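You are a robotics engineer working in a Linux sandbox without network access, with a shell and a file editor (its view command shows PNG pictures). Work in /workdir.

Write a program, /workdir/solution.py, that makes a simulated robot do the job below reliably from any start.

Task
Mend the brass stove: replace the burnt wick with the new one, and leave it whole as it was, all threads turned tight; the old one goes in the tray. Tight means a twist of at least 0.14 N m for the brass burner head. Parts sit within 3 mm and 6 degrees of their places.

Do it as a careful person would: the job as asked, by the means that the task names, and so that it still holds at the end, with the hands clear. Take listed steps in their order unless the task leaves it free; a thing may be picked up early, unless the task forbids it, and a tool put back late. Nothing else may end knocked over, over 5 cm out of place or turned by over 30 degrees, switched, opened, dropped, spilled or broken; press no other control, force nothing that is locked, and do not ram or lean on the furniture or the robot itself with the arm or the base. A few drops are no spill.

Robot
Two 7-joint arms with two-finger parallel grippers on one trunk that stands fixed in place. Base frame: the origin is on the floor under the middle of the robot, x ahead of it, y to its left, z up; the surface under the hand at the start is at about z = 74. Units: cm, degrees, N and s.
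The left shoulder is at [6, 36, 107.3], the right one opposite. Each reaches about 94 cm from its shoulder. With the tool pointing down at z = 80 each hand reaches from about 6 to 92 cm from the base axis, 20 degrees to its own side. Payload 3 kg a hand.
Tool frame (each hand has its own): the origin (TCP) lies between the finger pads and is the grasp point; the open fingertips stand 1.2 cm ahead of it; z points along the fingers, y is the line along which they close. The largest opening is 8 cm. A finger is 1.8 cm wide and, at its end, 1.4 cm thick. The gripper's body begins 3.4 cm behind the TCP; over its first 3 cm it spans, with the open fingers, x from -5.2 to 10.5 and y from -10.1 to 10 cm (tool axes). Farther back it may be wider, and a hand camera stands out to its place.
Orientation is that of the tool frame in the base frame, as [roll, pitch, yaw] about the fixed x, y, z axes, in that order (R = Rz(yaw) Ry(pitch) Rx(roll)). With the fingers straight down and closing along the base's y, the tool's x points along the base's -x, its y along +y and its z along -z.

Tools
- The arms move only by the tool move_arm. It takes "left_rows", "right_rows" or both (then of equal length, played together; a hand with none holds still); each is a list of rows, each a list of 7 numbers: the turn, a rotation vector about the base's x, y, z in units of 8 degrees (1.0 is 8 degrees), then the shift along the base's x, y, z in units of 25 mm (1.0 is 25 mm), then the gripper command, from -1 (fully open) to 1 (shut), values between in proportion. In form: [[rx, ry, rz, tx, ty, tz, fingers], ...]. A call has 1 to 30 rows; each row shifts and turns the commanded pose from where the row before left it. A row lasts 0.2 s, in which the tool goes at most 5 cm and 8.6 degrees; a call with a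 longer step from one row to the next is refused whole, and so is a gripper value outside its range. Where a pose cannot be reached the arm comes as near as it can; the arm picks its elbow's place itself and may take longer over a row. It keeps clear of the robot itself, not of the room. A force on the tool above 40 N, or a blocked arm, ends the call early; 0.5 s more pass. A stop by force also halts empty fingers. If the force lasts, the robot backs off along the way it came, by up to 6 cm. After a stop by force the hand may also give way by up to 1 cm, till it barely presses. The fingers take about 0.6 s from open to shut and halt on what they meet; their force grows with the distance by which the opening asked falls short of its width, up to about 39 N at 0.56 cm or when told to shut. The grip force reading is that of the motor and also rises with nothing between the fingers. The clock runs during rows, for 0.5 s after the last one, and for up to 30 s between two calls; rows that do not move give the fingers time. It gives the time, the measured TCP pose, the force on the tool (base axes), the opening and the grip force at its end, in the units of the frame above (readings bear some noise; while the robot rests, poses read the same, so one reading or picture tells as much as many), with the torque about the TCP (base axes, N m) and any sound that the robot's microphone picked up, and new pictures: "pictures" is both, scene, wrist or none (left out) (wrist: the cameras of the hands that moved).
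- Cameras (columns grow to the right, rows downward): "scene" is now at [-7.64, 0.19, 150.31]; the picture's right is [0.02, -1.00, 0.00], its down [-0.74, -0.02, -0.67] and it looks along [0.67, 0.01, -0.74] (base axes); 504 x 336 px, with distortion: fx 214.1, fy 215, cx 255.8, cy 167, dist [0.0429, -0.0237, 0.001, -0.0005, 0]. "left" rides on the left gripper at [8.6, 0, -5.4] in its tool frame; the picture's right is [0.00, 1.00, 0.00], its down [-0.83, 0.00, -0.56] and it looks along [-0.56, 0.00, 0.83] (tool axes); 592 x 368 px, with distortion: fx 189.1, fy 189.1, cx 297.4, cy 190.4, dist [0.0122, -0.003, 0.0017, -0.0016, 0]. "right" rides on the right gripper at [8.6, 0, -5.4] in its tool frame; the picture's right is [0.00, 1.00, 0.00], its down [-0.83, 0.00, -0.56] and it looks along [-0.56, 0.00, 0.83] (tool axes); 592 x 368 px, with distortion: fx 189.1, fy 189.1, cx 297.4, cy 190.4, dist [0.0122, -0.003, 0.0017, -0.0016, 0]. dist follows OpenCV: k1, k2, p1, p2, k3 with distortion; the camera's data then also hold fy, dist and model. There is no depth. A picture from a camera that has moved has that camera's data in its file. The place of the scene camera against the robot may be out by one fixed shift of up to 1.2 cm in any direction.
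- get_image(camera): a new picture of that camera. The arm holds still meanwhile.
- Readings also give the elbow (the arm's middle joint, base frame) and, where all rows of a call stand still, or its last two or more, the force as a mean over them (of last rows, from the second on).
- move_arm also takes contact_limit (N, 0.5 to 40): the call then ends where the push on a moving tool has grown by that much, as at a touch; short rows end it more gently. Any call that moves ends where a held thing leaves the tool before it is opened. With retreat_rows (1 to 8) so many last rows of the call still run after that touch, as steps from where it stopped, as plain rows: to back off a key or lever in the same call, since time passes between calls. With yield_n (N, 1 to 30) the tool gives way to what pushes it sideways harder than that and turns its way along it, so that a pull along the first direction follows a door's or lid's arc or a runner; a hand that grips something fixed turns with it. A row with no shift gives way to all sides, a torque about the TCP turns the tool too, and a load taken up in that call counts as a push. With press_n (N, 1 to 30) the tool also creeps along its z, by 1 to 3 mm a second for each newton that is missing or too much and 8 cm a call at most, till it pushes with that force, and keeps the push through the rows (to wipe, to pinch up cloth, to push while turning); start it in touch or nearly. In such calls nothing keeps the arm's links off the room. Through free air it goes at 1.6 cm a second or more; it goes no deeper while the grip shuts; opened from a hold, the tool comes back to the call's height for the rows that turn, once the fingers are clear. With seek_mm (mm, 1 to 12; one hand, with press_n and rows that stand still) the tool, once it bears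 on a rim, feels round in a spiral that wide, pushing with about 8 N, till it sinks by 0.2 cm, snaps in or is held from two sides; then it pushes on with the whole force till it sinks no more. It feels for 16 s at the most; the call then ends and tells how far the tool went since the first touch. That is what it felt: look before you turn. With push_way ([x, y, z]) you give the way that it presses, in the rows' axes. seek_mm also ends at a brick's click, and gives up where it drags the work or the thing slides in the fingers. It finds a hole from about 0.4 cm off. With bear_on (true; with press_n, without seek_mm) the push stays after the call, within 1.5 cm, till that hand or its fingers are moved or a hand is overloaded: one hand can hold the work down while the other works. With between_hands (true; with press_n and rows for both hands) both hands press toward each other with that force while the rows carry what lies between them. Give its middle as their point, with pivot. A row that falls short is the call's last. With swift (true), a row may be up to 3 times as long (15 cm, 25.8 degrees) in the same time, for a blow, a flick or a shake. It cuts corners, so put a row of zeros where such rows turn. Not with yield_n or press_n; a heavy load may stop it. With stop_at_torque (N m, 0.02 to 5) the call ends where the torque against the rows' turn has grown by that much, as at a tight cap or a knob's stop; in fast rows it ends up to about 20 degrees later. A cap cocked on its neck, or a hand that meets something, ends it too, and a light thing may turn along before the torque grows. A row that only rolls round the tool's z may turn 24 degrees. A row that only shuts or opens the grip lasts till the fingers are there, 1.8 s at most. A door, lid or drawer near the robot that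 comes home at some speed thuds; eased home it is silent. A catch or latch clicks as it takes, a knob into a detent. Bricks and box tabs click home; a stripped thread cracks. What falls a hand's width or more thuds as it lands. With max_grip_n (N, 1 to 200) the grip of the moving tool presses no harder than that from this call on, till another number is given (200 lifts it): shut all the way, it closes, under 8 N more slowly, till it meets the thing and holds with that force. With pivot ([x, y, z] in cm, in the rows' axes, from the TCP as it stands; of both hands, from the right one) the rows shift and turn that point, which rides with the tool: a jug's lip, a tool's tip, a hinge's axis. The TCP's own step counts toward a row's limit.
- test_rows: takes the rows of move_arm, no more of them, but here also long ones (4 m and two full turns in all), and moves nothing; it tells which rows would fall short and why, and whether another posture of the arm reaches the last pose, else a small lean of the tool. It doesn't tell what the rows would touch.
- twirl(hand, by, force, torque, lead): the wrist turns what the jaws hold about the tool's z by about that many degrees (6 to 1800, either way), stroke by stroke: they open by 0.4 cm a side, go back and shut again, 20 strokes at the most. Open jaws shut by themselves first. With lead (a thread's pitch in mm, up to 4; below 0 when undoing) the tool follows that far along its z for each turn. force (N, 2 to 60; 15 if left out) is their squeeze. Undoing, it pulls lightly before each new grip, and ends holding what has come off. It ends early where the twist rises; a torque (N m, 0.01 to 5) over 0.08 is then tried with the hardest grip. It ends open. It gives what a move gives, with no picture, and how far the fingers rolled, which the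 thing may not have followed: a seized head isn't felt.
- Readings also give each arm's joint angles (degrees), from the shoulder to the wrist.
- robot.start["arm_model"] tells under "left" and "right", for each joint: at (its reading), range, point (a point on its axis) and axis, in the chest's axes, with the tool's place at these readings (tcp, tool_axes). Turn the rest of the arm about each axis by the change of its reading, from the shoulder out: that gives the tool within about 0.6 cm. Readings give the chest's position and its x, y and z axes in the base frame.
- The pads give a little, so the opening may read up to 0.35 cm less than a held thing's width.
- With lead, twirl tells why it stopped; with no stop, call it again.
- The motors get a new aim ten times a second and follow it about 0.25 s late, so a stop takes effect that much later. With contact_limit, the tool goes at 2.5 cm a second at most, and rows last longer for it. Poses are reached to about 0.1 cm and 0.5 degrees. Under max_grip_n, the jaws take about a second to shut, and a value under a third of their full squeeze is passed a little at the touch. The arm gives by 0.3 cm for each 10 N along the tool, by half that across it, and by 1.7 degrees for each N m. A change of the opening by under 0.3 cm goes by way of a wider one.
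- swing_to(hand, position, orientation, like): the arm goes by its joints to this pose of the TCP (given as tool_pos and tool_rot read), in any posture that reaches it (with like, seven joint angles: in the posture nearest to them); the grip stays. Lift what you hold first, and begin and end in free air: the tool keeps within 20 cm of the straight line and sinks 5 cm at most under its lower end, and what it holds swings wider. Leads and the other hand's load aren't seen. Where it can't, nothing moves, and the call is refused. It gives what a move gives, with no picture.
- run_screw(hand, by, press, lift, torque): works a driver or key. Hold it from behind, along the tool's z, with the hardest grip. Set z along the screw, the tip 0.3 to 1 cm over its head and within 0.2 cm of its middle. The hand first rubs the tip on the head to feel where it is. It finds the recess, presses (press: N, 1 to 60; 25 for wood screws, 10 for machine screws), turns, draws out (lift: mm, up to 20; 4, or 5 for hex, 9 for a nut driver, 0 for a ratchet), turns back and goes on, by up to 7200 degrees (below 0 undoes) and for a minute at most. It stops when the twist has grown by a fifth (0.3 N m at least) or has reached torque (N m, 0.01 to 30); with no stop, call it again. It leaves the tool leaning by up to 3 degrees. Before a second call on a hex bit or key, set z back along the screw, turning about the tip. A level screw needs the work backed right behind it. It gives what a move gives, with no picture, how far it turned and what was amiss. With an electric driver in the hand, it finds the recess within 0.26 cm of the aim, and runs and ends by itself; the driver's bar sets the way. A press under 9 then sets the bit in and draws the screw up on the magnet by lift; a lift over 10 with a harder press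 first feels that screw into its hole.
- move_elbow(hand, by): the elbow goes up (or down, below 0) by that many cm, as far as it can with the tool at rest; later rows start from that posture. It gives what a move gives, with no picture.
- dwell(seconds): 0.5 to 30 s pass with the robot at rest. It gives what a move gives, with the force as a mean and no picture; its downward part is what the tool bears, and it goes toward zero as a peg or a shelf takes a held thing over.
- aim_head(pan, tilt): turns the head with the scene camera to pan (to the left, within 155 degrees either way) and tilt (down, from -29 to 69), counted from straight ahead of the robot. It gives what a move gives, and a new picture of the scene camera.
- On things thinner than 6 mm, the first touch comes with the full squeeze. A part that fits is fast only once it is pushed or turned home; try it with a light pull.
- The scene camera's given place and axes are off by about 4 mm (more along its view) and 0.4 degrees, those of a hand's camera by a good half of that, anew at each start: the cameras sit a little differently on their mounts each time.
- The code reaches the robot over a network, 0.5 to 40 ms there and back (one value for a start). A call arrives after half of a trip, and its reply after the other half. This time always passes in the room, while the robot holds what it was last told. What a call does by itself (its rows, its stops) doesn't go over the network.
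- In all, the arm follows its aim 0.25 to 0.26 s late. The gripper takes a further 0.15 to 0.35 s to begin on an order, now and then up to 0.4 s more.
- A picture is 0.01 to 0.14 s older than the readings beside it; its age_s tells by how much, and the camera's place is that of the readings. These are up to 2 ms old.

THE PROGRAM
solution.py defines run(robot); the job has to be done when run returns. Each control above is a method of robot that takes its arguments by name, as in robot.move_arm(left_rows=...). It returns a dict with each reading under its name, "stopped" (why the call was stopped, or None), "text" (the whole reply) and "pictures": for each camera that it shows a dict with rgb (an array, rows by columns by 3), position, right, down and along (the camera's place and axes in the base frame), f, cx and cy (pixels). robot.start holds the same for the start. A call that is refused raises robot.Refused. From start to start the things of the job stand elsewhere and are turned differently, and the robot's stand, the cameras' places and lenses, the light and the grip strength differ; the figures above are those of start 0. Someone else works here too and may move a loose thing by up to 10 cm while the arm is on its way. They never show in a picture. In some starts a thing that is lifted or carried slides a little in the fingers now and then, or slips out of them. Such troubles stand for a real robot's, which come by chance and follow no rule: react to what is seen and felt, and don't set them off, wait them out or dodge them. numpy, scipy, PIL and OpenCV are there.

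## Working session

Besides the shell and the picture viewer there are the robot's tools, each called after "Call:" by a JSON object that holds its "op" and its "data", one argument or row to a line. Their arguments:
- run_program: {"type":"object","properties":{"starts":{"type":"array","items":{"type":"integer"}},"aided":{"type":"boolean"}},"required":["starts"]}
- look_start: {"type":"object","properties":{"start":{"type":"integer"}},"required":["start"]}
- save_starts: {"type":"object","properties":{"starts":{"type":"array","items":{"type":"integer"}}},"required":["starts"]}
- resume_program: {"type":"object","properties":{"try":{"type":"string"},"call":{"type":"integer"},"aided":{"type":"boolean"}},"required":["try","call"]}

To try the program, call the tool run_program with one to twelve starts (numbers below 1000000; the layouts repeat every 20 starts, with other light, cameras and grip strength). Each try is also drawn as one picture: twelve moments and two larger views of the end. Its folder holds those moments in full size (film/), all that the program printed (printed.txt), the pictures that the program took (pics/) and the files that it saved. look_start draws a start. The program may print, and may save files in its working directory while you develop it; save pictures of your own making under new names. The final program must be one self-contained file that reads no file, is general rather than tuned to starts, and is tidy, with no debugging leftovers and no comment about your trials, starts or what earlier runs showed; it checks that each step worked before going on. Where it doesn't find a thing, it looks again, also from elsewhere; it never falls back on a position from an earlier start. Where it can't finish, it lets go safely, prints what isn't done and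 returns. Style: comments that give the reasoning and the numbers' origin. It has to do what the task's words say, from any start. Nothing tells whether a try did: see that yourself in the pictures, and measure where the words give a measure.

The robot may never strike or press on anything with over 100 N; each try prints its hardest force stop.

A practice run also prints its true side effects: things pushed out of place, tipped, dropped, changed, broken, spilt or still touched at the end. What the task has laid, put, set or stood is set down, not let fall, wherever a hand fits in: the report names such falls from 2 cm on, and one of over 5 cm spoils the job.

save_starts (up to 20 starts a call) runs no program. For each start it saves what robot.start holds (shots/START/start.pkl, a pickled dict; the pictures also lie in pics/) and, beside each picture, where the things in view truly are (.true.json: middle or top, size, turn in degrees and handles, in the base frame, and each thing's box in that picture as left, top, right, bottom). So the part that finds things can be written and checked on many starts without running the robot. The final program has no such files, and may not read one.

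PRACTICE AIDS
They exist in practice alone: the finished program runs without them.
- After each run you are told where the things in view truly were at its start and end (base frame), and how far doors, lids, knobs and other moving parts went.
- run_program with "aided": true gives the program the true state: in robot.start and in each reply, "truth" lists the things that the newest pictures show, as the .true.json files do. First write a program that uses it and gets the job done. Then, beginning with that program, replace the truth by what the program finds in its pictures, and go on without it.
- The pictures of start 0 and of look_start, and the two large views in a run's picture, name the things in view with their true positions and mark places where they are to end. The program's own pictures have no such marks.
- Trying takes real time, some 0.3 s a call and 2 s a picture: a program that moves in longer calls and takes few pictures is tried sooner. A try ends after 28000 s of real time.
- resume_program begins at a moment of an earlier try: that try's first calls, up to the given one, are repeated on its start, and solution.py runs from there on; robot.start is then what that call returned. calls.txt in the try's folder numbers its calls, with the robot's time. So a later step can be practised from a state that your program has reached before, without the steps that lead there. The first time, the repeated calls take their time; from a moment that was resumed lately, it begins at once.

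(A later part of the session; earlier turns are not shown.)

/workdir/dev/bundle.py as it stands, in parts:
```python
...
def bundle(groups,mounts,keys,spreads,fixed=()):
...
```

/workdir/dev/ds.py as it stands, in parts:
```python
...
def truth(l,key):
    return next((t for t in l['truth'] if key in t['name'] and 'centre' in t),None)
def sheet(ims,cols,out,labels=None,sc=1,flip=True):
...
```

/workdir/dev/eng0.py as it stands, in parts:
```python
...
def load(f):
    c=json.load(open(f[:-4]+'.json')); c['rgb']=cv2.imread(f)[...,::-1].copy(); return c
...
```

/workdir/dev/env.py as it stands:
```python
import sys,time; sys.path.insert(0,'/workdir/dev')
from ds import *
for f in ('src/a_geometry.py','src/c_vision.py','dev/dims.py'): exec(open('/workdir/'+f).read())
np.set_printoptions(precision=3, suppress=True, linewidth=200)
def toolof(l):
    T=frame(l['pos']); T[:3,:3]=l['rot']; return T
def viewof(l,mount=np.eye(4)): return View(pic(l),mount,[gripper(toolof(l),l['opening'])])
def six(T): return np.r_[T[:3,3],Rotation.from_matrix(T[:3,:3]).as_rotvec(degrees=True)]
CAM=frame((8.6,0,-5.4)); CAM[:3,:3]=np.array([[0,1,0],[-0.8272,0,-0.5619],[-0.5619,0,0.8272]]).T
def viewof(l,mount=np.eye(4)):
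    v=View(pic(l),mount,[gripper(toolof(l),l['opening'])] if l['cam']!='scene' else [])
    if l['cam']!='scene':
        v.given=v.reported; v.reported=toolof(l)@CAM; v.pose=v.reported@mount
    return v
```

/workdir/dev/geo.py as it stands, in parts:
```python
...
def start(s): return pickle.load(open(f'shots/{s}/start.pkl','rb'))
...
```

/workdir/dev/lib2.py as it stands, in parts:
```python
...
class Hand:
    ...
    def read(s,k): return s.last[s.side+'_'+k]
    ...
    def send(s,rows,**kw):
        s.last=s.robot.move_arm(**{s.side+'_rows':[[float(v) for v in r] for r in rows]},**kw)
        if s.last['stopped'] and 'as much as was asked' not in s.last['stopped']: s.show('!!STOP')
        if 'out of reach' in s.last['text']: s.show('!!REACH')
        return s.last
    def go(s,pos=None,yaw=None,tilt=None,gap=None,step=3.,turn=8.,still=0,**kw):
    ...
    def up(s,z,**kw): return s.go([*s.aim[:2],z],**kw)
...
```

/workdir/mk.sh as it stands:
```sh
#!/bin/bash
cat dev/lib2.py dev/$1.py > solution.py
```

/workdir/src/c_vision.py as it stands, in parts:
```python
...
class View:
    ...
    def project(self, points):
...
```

View /workdir/view/a.png

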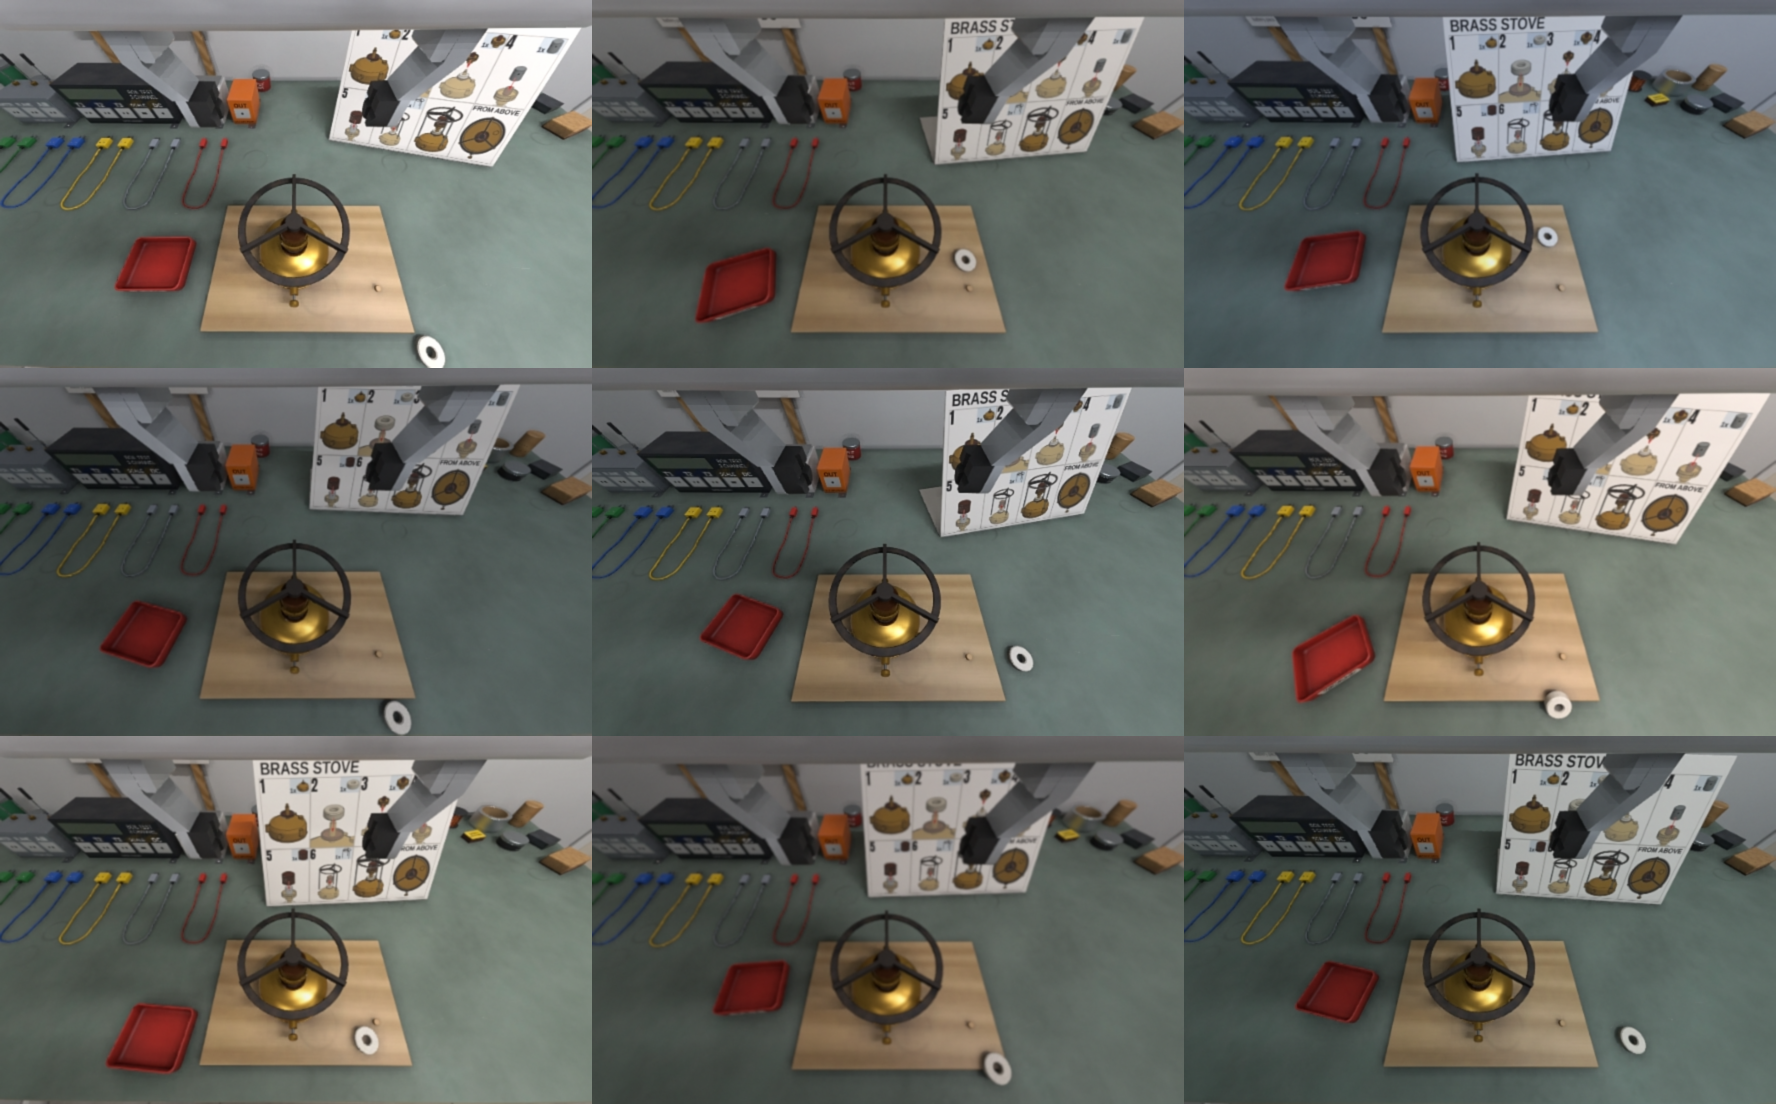

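```bash
cd /workdir && cat > /tmp/t.py <<'E'
exec(open('/workdir/dev/bundle.py').read())
out={k:([],[]) for k in ('outer','inner','burner')}
for s in range(9,19):
    L=log(f'009_start{s}')
    for k in out:
        for l in [l for l in L if l['tag']=='near '+k]:
            t=truth(l,k)
            if t is None or t['centre'][2]>84: continue
            v=viewof(l); c=np.array(t['centre']); d=np.linalg.norm(c-v.eye); w=int(189*3.2/d); u=v.project(c).astype(int)
            im=cv2.getRectSubPix(pic(l)['rgb'],(2*w,2*w),tuple(map(float,u)))
            out[k][0].append(255*(cv2.resize(im,(200,200),interpolation=cv2.INTER_CUBIC)/255)**0.7); out[k][1].append(f"{s} t{t['tilt']} y{t['yaw']:.0f} d{d:.0f}")
sheet(sum((o[0] for o in out.values()),[]),9,'a',sum((o[1] for o in out.values()),[]))
E
python3 /tmp/t.py
```

```text
(no output)
```

View /workdir/view/a.png

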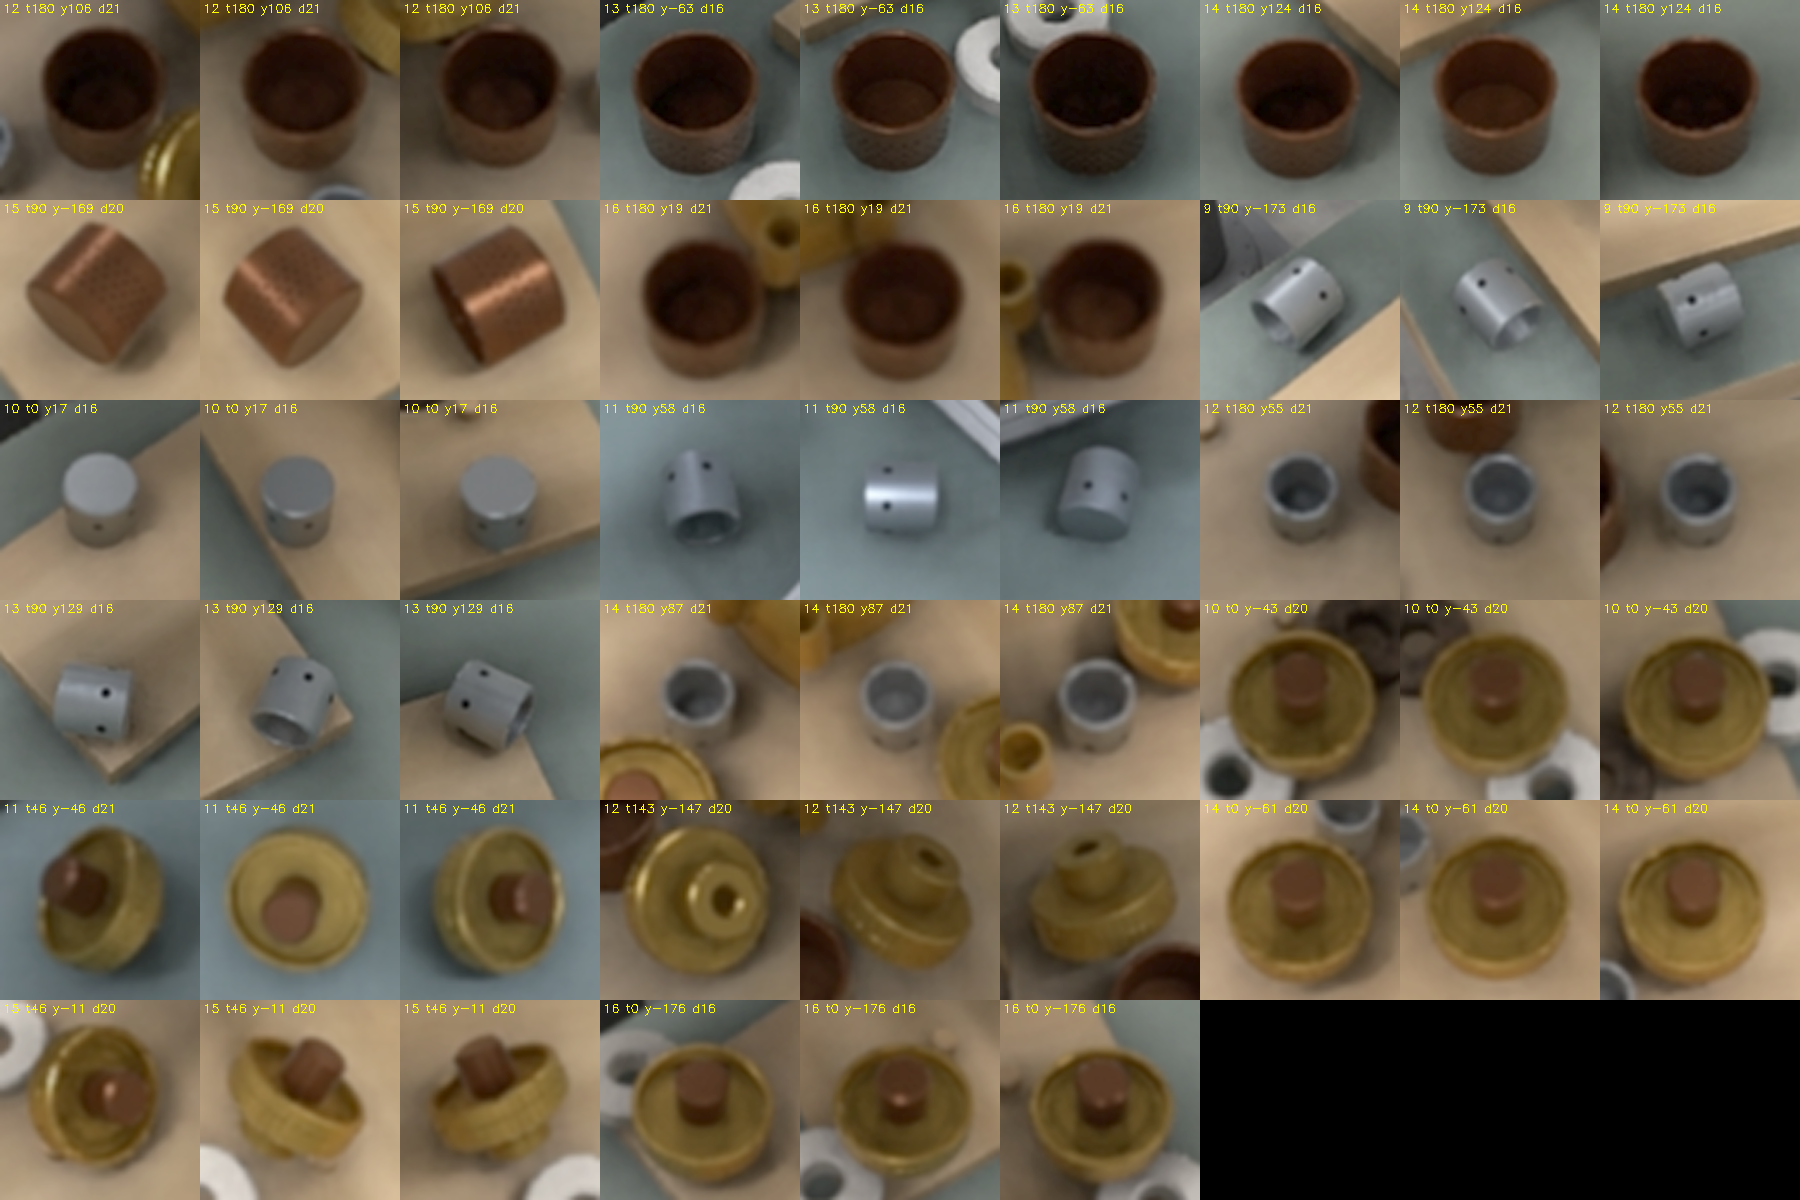

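```bash
cd /workdir && python3 - <<'E'
import pickle
s=pickle.load(open('shots/0/start.pkl','rb'))
for side in ('left','right'):
    m=s['arm_model'][side]
    print(side,m if not isinstance(m,dict) else {k:(v if k!='joints' else [(j['at'],j['range']) for j in v]) for k,v in m.items()})
E
cat > dev/e6.py <<'E'
def run(robot):
    R=Hand(robot,'right')
    R.go([58,-45,100],0,(0,0),gap=5)
    r=robot.test_rows(right_rows=[[0,0,0,20,0,0,0]]); print({k:v for k,v in r.items() if k!='pictures'})
    r=robot.test_rows(right_rows=[[0,0,0,2,0,0,0],[0,0,-15,0,0,0,0]]); print({k:v for k,v in r.items() if k!='pictures'})
    r=robot.test_rows(right_rows=[[0,0,0,2,0,0,0],[0,0,3,0,0,0,0]]); print({k:v for k,v in r.items() if k!='pictures'})
    for lean in (0,-15,-25,-35,-45,30,45,55,65,80):
        R.go([58,-45,80 if -30<lean<60 else 84],0,(0,-lean))
        R.up(74.5,step=0.25,contact_limit=2); print(lean,round(R.pos[2]-74,2),R.read('tool_rot'),R.torque,R.read('elbow'),(R.last['stopped'] or '')[:70])
        if lean in (-35,55): robot.get_image(camera='scene')
        R.up(84)
    R.go([58,-45,95],0,(0,0))
    for still in (1,1,1,1,1,1,8,8,8,8,8,8):
        R.send([[0]*6+[R.g]]*still); print(still,R.force,R.torque)
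    for yaw in (-60,-100,-130,-160,0,120,180,220,260):
        R.go(yaw=yaw); print(yaw,R.yaw,R.read('joint angles'),R.last['time'])
E
./mk.sh e6
```

```text
left {'at': [12.16, 8.6, 5.84, 100.98, -0.93, 70.46, 18.24], 'range': [[-164.0, 164.0], [-99.0, 99.0], [-164.0, 164.0], [6.0, 174.0], [-164.0, 164.0], [-33.0, 179.0], [-209.0, 119.0]], 'point': [[6.0, 36.0, 0.0], [6.0, 36.0, 0.0], [10.62, 35.01, 31.25], [18.37, 32.48, 30.02], [55.41, 20.41, 24.96], [55.41, 20.41, 24.96], [63.77, 17.66, 14.26]], 'axis': [[0.0, 0.0, -1.0], [0.2107, 0.9776, 0.0], [-0.1461, 0.0315, -0.9888], [0.3078, 0.9513, -0.0152], [-0.8951, 0.295, 0.3343], [0.313, 0.9497, 0.0001], [-0.0002, 0.0, 1.0]], 'slides': [False, False, False, False, False, False, False], 'tcp': [63.77, 17.66, 4.26], 'tool_axes': [[-1.0, 0.0, -0.0002], [0.0, 1.0, 0.0], [0.0002, 0.0, -1.0]]}
right {'at': [0.29, -31.08, 4.3, 136.22, 2.3, 74.8, 3.36], 'range': [[-164.0, 164.0], [-99.0, 99.0], [-164.0, 164.0], [6.0, 174.0], [-164.0, 164.0], [-33.0, 179.0], [-209.0, 119.0]], 'point': [[6.0, -36.0, 0.0], [6.0, -36.0, 0.0], [-10.31, -36.08, 27.06], [-3.27, -35.43, 31.31], [35.86, -32.8, 29.2], [35.86, -32.8, 29.2], [44.65, -32.28, 18.5]], 'axis': [[0.0, 0.0, 1.0], [-0.005, 1.0, 0.0], [-0.5162, -0.0026, 0.8565], [-0.0692, 0.9969, -0.0387], [0.9633, 0.0567, -0.2622], [-0.0587, 0.9983, 0.0], [-0.0001, 0.0, -1.0]], 'slides': [False, False, False, False, False, False, False], 'tcp': [44.65, -32.28, 8.5], 'tool_axes': [[-1.0, 0.0, 0.0001], [0.0, 1.0, 0.0], [-0.0001, 0.0, -1.0]]}
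```

Call:
{"op": "run_program", "data": {
  "starts": [2],
  "aided": true
}}

```text
start 2: the program ran to its end; ended at 106 s after 60 calls; force stops 0; side effects: none; picture: runs/010_start2/film.png
truly, at the start (base frame, cm): new wick middle [62.3, -18.6, 75.8], turned -56.0 degrees; drilled outer cap middle [65.5, -2.0, 87.9], turned -90.0 degrees; three legged pot rest middle [65.6, -2.0, 84.6], turned -90.0 degrees; brass burner head middle [65.5, -2.0, 86.2], turned -90.0 degrees; burnt wick middle [65.5, -2.0, 82.6], turned -90.0 degrees; scrap tray top [64.7, 21.0, 74.4], turned -100.0 degrees; tray middle [64.7, 21.0, 75.3], turned -100.0 degrees; brass stove tank middle [64.7, -2.0, 80.1], turned -90.0 degrees; brass stove project board middle [64.5, -4.0, 75.0], turned -90.0 degrees; red lead middle [83.4, 21.0, 74.3]; grey lead middle [83.4, 35.0, 74.2]
truly, at the end (base frame, cm): new wick middle [62.3, -18.6, 75.8], turned -56.0 degrees; drilled outer cap middle [65.5, -2.0, 87.9], turned -90.0 degrees; three legged pot rest middle [65.6, -2.0, 84.6], turned -90.0 degrees; brass burner head middle [65.5, -2.0, 86.2], turned -90.0 degrees; burnt wick middle [65.5, -2.0, 82.6], turned -90.0 degrees; scrap tray top [64.7, 21.0, 74.4], turned -100.0 degrees; tray middle [64.7, 21.0, 75.3], turned -100.0 degrees; brass stove tank middle [64.7, -2.0, 80.1], turned -90.0 degrees; red lead middle [83.4, 21.0, 74.3]; grey lead middle [83.4, 35.0, 74.2]; brass stove project board middle [64.5, -4.0, 75.0], turned -90.0 degrees
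0 ']
55 9.35 [179.8, 39.1, 179.9] [-0.02  0.01  0.  ] [25.65, -46.41, 131.04] 
!!REACH   t59 [ 58.22 -45.16  83.99] [179.8, 39.6, -179.7] F [-0.2 -0.3 -0.1] T [ 0.01 -0.02  0.01] op 4.98 0.1  ['right hand out of reach, approached as far as the arm can: row 1 (row 1: joint 6 at its end (1 is at the shoulder); short by 0.1 cm and 6.0 ']
!!REACH   t60 [ 58.32 -45.19  83.23] [179.1, 39.5, 179.9] F [ 0.3  0.4 -0.1] T [0.   0.01 0.  ] op 4.98 0.0  ['right hand out of reach, approached as far as the arm can: row 6 (row 6: joint 6 at its end (1 is at the shoulder); short by 0.4 cm and 0.0 ']
65 9.23 [179.1, 39.5, 179.9] [0.   0.01 0.  ] [25.75, -48.04, 130.75] 
!!REACH   t62 [ 58.41 -45.18  84.03] [179.0, 40.0, 179.9] F [ 0.6  1.  -0.2] T [0.02 0.01 0.02] op 4.98 0.0  ['right hand out of reach, approached as far as the arm can: row 1 (row 1: joint 6 at its end (1 is at the shoulder); short by 0.1 cm and 6.0 ']
!!REACH   t63 [ 58.45 -45.2   83.76] [179.0, 39.9, 179.9] F [ 0.4 -0.4  0.8] T [ 0.03 -0.02  0.  ] op 4.98 0.1  ['right hand out of reach, approached as far as the arm can: row 3 (row 3: joint 6 at its end (1 is at the shoulder); short by 0.4 cm and 0.0 ']
80 9.76 [179.0, 39.9, 179.9] [ 0.03 -0.02  0.  ] [25.13, -48.7, 130.76] 
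1 [-0.2 -0.8  0.1] [0. 0. 0.]
1 [-0.5 -0.5 -0.5] [ 0.   -0.03 -0.02]
1 [ 0.2 -0.8 -0.5] [-0.01  0.   -0.03]
1 [-0.4 -0.6 -0.4] [ 0.   -0.03  0.04]
1 [0.1 1.2 0.6] [-0.02  0.    0.01]
1 [ 0.   0.2 -0.2] [ 0.01 -0.01  0.  ]
8 [-0.8 -0.4 -0.2] [ 0.    0.04 -0.01]
8 [-0.1  0.7 -0.4] [-0.02 -0.03  0.  ]
8 [-0.1  0.7 -0.9] [ 0.02 -0.02 -0.01]
8 [ 0.7  0.5 -0.5] [ 0.02  0.   -0.01]
8 [ 0.1 -0.9  0.5] [-0.01  0.02  0.01]
8 [-0.1  0.2  0.3] [0.   0.01 0.05]
-60 -60 [-18.1, 6.0, 8.2, 130.6, -1.0, 43.8, 51.0] 85.1
-100 -100 [-15.4, 6.0, 5.6, 130.5, -0.5, 43.6, 90.7] 86.6
-130 -130 [-0.4, 6.1, -9.6, 130.5, 1.9, 43.5, 118.7] 88.0
-160 -160 [68.6, 36.7, -82.5, 127.6, 46.0, 56.6, 118.4] 89.8
0 0 [49.9, 11.9, -60.2, 130.2, 14.6, 45.0, -20.4] 94.3
120 120 [33.6, 8.1, -43.7, 130.7, 7.8, 43.5, -135.7] 97.9
180 180 [26.1, 7.4, -36.2, 130.6, 6.7, 43.5, -194.8] 100.0
220 220 [-87.5, 32.7, 80.7, 128.1, -41.0, 53.8, -201.4] 104.4
!!REACH   t106 [ 57.87 -45.09  94.96] [179.9, -0.5, 65.9] F [ 0.2  0.4 -0.1] T [ 0.02  0.04 -0.01] op 4.98 0.1  ['right hand out of reach, approached as far as the arm can: row 4 (row 4: joint 7 at its end (1 is at the shoulder); short by 0.0 cm and 6.0 ']
260 245.89956366480715 [-87.7, 85.6, 99.0, 124.1, -81.1, 94.5, -208.7] 105.9
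```

```bash
cd /workdir && grep -v REACH runs/010_start2/printed.txt | head -14 | cut -c1-700; grep REACH runs/010_start2/printed.txt | head -3 | cut -c1-260
```

```text
{'stopped': None, 'text': 'right hand would fall short: row 1 (row 1: the arm is stretched; short by 23.2 cm and 0.0 degrees; no clear posture reaches the last pose from here)', 'right hand would fall short': 'row 1 (row 1: the arm is stretched; short by 23.2 cm and 0.0 degrees; no clear posture reaches the last pose from here)', 'truth': [{'name': 'new wick', 'centre': [62.3, -18.6, 75.8], 'size': [3.8, 3.8, 1.2], 'yaw': -56.0, 'tilt': 0, 'foot_top_z': [75.2, 76.4]}, {'name': 'drilled outer cap', 'centre': [65.5, -2.0, 87.9], 'size': [3.7, 3.7, 2.9], 'yaw': -90.0, 'tilt': 0, 'foot_top_z': [86.4, 89.3]}, {'name': 'three legged pot rest', 'centre': [65.6, -2.0, 84.6], 'size': [14.0, 13.9, 14.
{'stopped': None, 'text': 'every row is in reach', 'every row is in reach': '', 'truth': [{'name': 'new wick', 'centre': [62.3, -18.6, 75.8], 'size': [3.8, 3.8, 1.2], 'yaw': -56.0, 'tilt': 0, 'foot_top_z': [75.2, 76.4]}, {'name': 'drilled outer cap', 'centre': [65.5, -2.0, 87.9], 'size': [3.7, 3.7, 2.9], 'yaw': -90.0, 'tilt': 0, 'foot_top_z': [86.4, 89.3]}, {'name': 'three legged pot rest', 'centre': [65.6, -2.0, 84.6], 'size': [14.0, 13.9, 14.0], 'yaw': -90.0, 'tilt': 0, 'foot_top_z': [77.6, 91.6]}, {'name': 'brass burner head', 'centre': [65.5, -2.0, 86.2], 'size': [4.4, 4.4, 3.6], 'yaw': -90.0, 'tilt': 0, 'foot_top_z': [84.4, 88.0]}, {'name': 'burnt wick', 'centre': [65.5, -2.0, 82.6], 's
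{'stopped': None, 'text': 'every row is in reach', 'every row is in reach': '', 'truth': [{'name': 'new wick', 'centre': [62.3, -18.6, 75.8], 'size': [3.8, 3.8, 1.2], 'yaw': -56.0, 'tilt': 0, 'foot_top_z': [75.2, 76.4]}, {'name': 'drilled outer cap', 'centre': [65.5, -2.0, 87.9], 'size': [3.7, 3.7, 2.9], 'yaw': -90.0, 'tilt': 0, 'foot_top_z': [86.4, 89.3]}, {'name': 'three legged pot rest', 'centre': [65.6, -2.0, 84.6], 'size': [14.0, 13.9, 14.0], 'yaw': -90.0, 'tilt': 0, 'foot_top_z': [77.6, 91.6]}, {'name': 'brass burner head', 'centre': [65.5, -2.0, 86.2], 'size': [4.4, 4.4, 3.6], 'yaw': -90.0, 'tilt': 0, 'foot_top_z': [84.4, 88.0]}, {'name': 'burnt wick', 'centre': [65.5, -2.0, 82.6], 's
0 1.23 [180.0, 0.0, -180.0] [-0.01  0.    0.01] [29.66, -39.01, 129.49] stopped in row 21 (right hand): the force on the tool changed by as mu
-15 1.4 [-180.0, -14.8, -180.0] [0.   0.02 0.05] [30.83, -38.79, 128.5] stopped in row 20 (right hand): the force on the tool changed by as mu
-25 1.52 [-179.9, -25.1, 180.0] [ 0.02 -0.01 -0.04] [32.41, -38.35, 126.01] stopped in row 20 (right hand): the force on the tool changed by as mu
-35 1.5 [-179.9, -35.0, -179.9] [ 0.02 -0.01  0.03] [34.02, -38.58, 123.83] stopped in row 6 (right hand): the force on the tool changed by as muc
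-45 1.5 [179.9, -45.1, -179.9] [-0.05  0.    0.  ] [35.96, -38.78, 120.42] stopped in row 6 (right hand): the force on the tool changed by as muc
30 1.51 [180.0, 29.8, -180.0] [ 0.03 -0.01  0.01] [30.33, -46.51, 126.99] stopped in row 20 (right hand): the force on the tool changed by as mu
45 7.45 [180.0, 37.6, -180.0] [0.01 0.   0.01] [26.89, -46.46, 129.81] 
55 9.35 [179.8, 39.1, 179.9] [-0.02  0.01  0.  ] [25.65, -46.41, 131.04] 
65 9.23 [179.1, 39.5, 179.9] [0.   0.01 0.  ] [25.75, -48.04, 130.75] 
80 9.76 [179.0, 39.9, 179.9] [ 0.03 -0.02  0.  ] [25.13, -48.7, 130.76] 
1 [-0.2 -0.8  0.1] [0. 0. 0.]
!!REACH   t54 [ 58.13 -44.96  81.96] [-179.9, 37.6, -180.0] F [0.6 0.7 1.2] T [-0.01  0.01  0.02] op 4.98 0.0  ['right hand out of reach, approached as far as the arm can: row 2 (row 2: joint 6 at its end (1 is at the shoulder); short by 2.0 cm and 7.0 ']
!!REACH   t55 [ 58.1  -45.    81.45] [180.0, 37.6, -180.0] F [-0.3 -0.2 -0.7] T [0.01 0.   0.01] op 4.98 0.1  ['right hand out of reach, approached as far as the arm can: row 3 (row 3: joint 6 at its end (1 is at the shoulder); short by 0.3 cm and 0.0 ']
!!REACH   t56 [ 58.11 -45.13  83.68] [179.8, 39.1, 179.9] F [-0.3  0.5  0.5] T [-0.02 -0.01  0.02] op 4.98 0.2  ['right hand out of reach, approached as far as the arm can: row 1 (row 1: joint 6 at its end (1 is at the shoulder); short by 0.9 cm and 4.0 ']
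```

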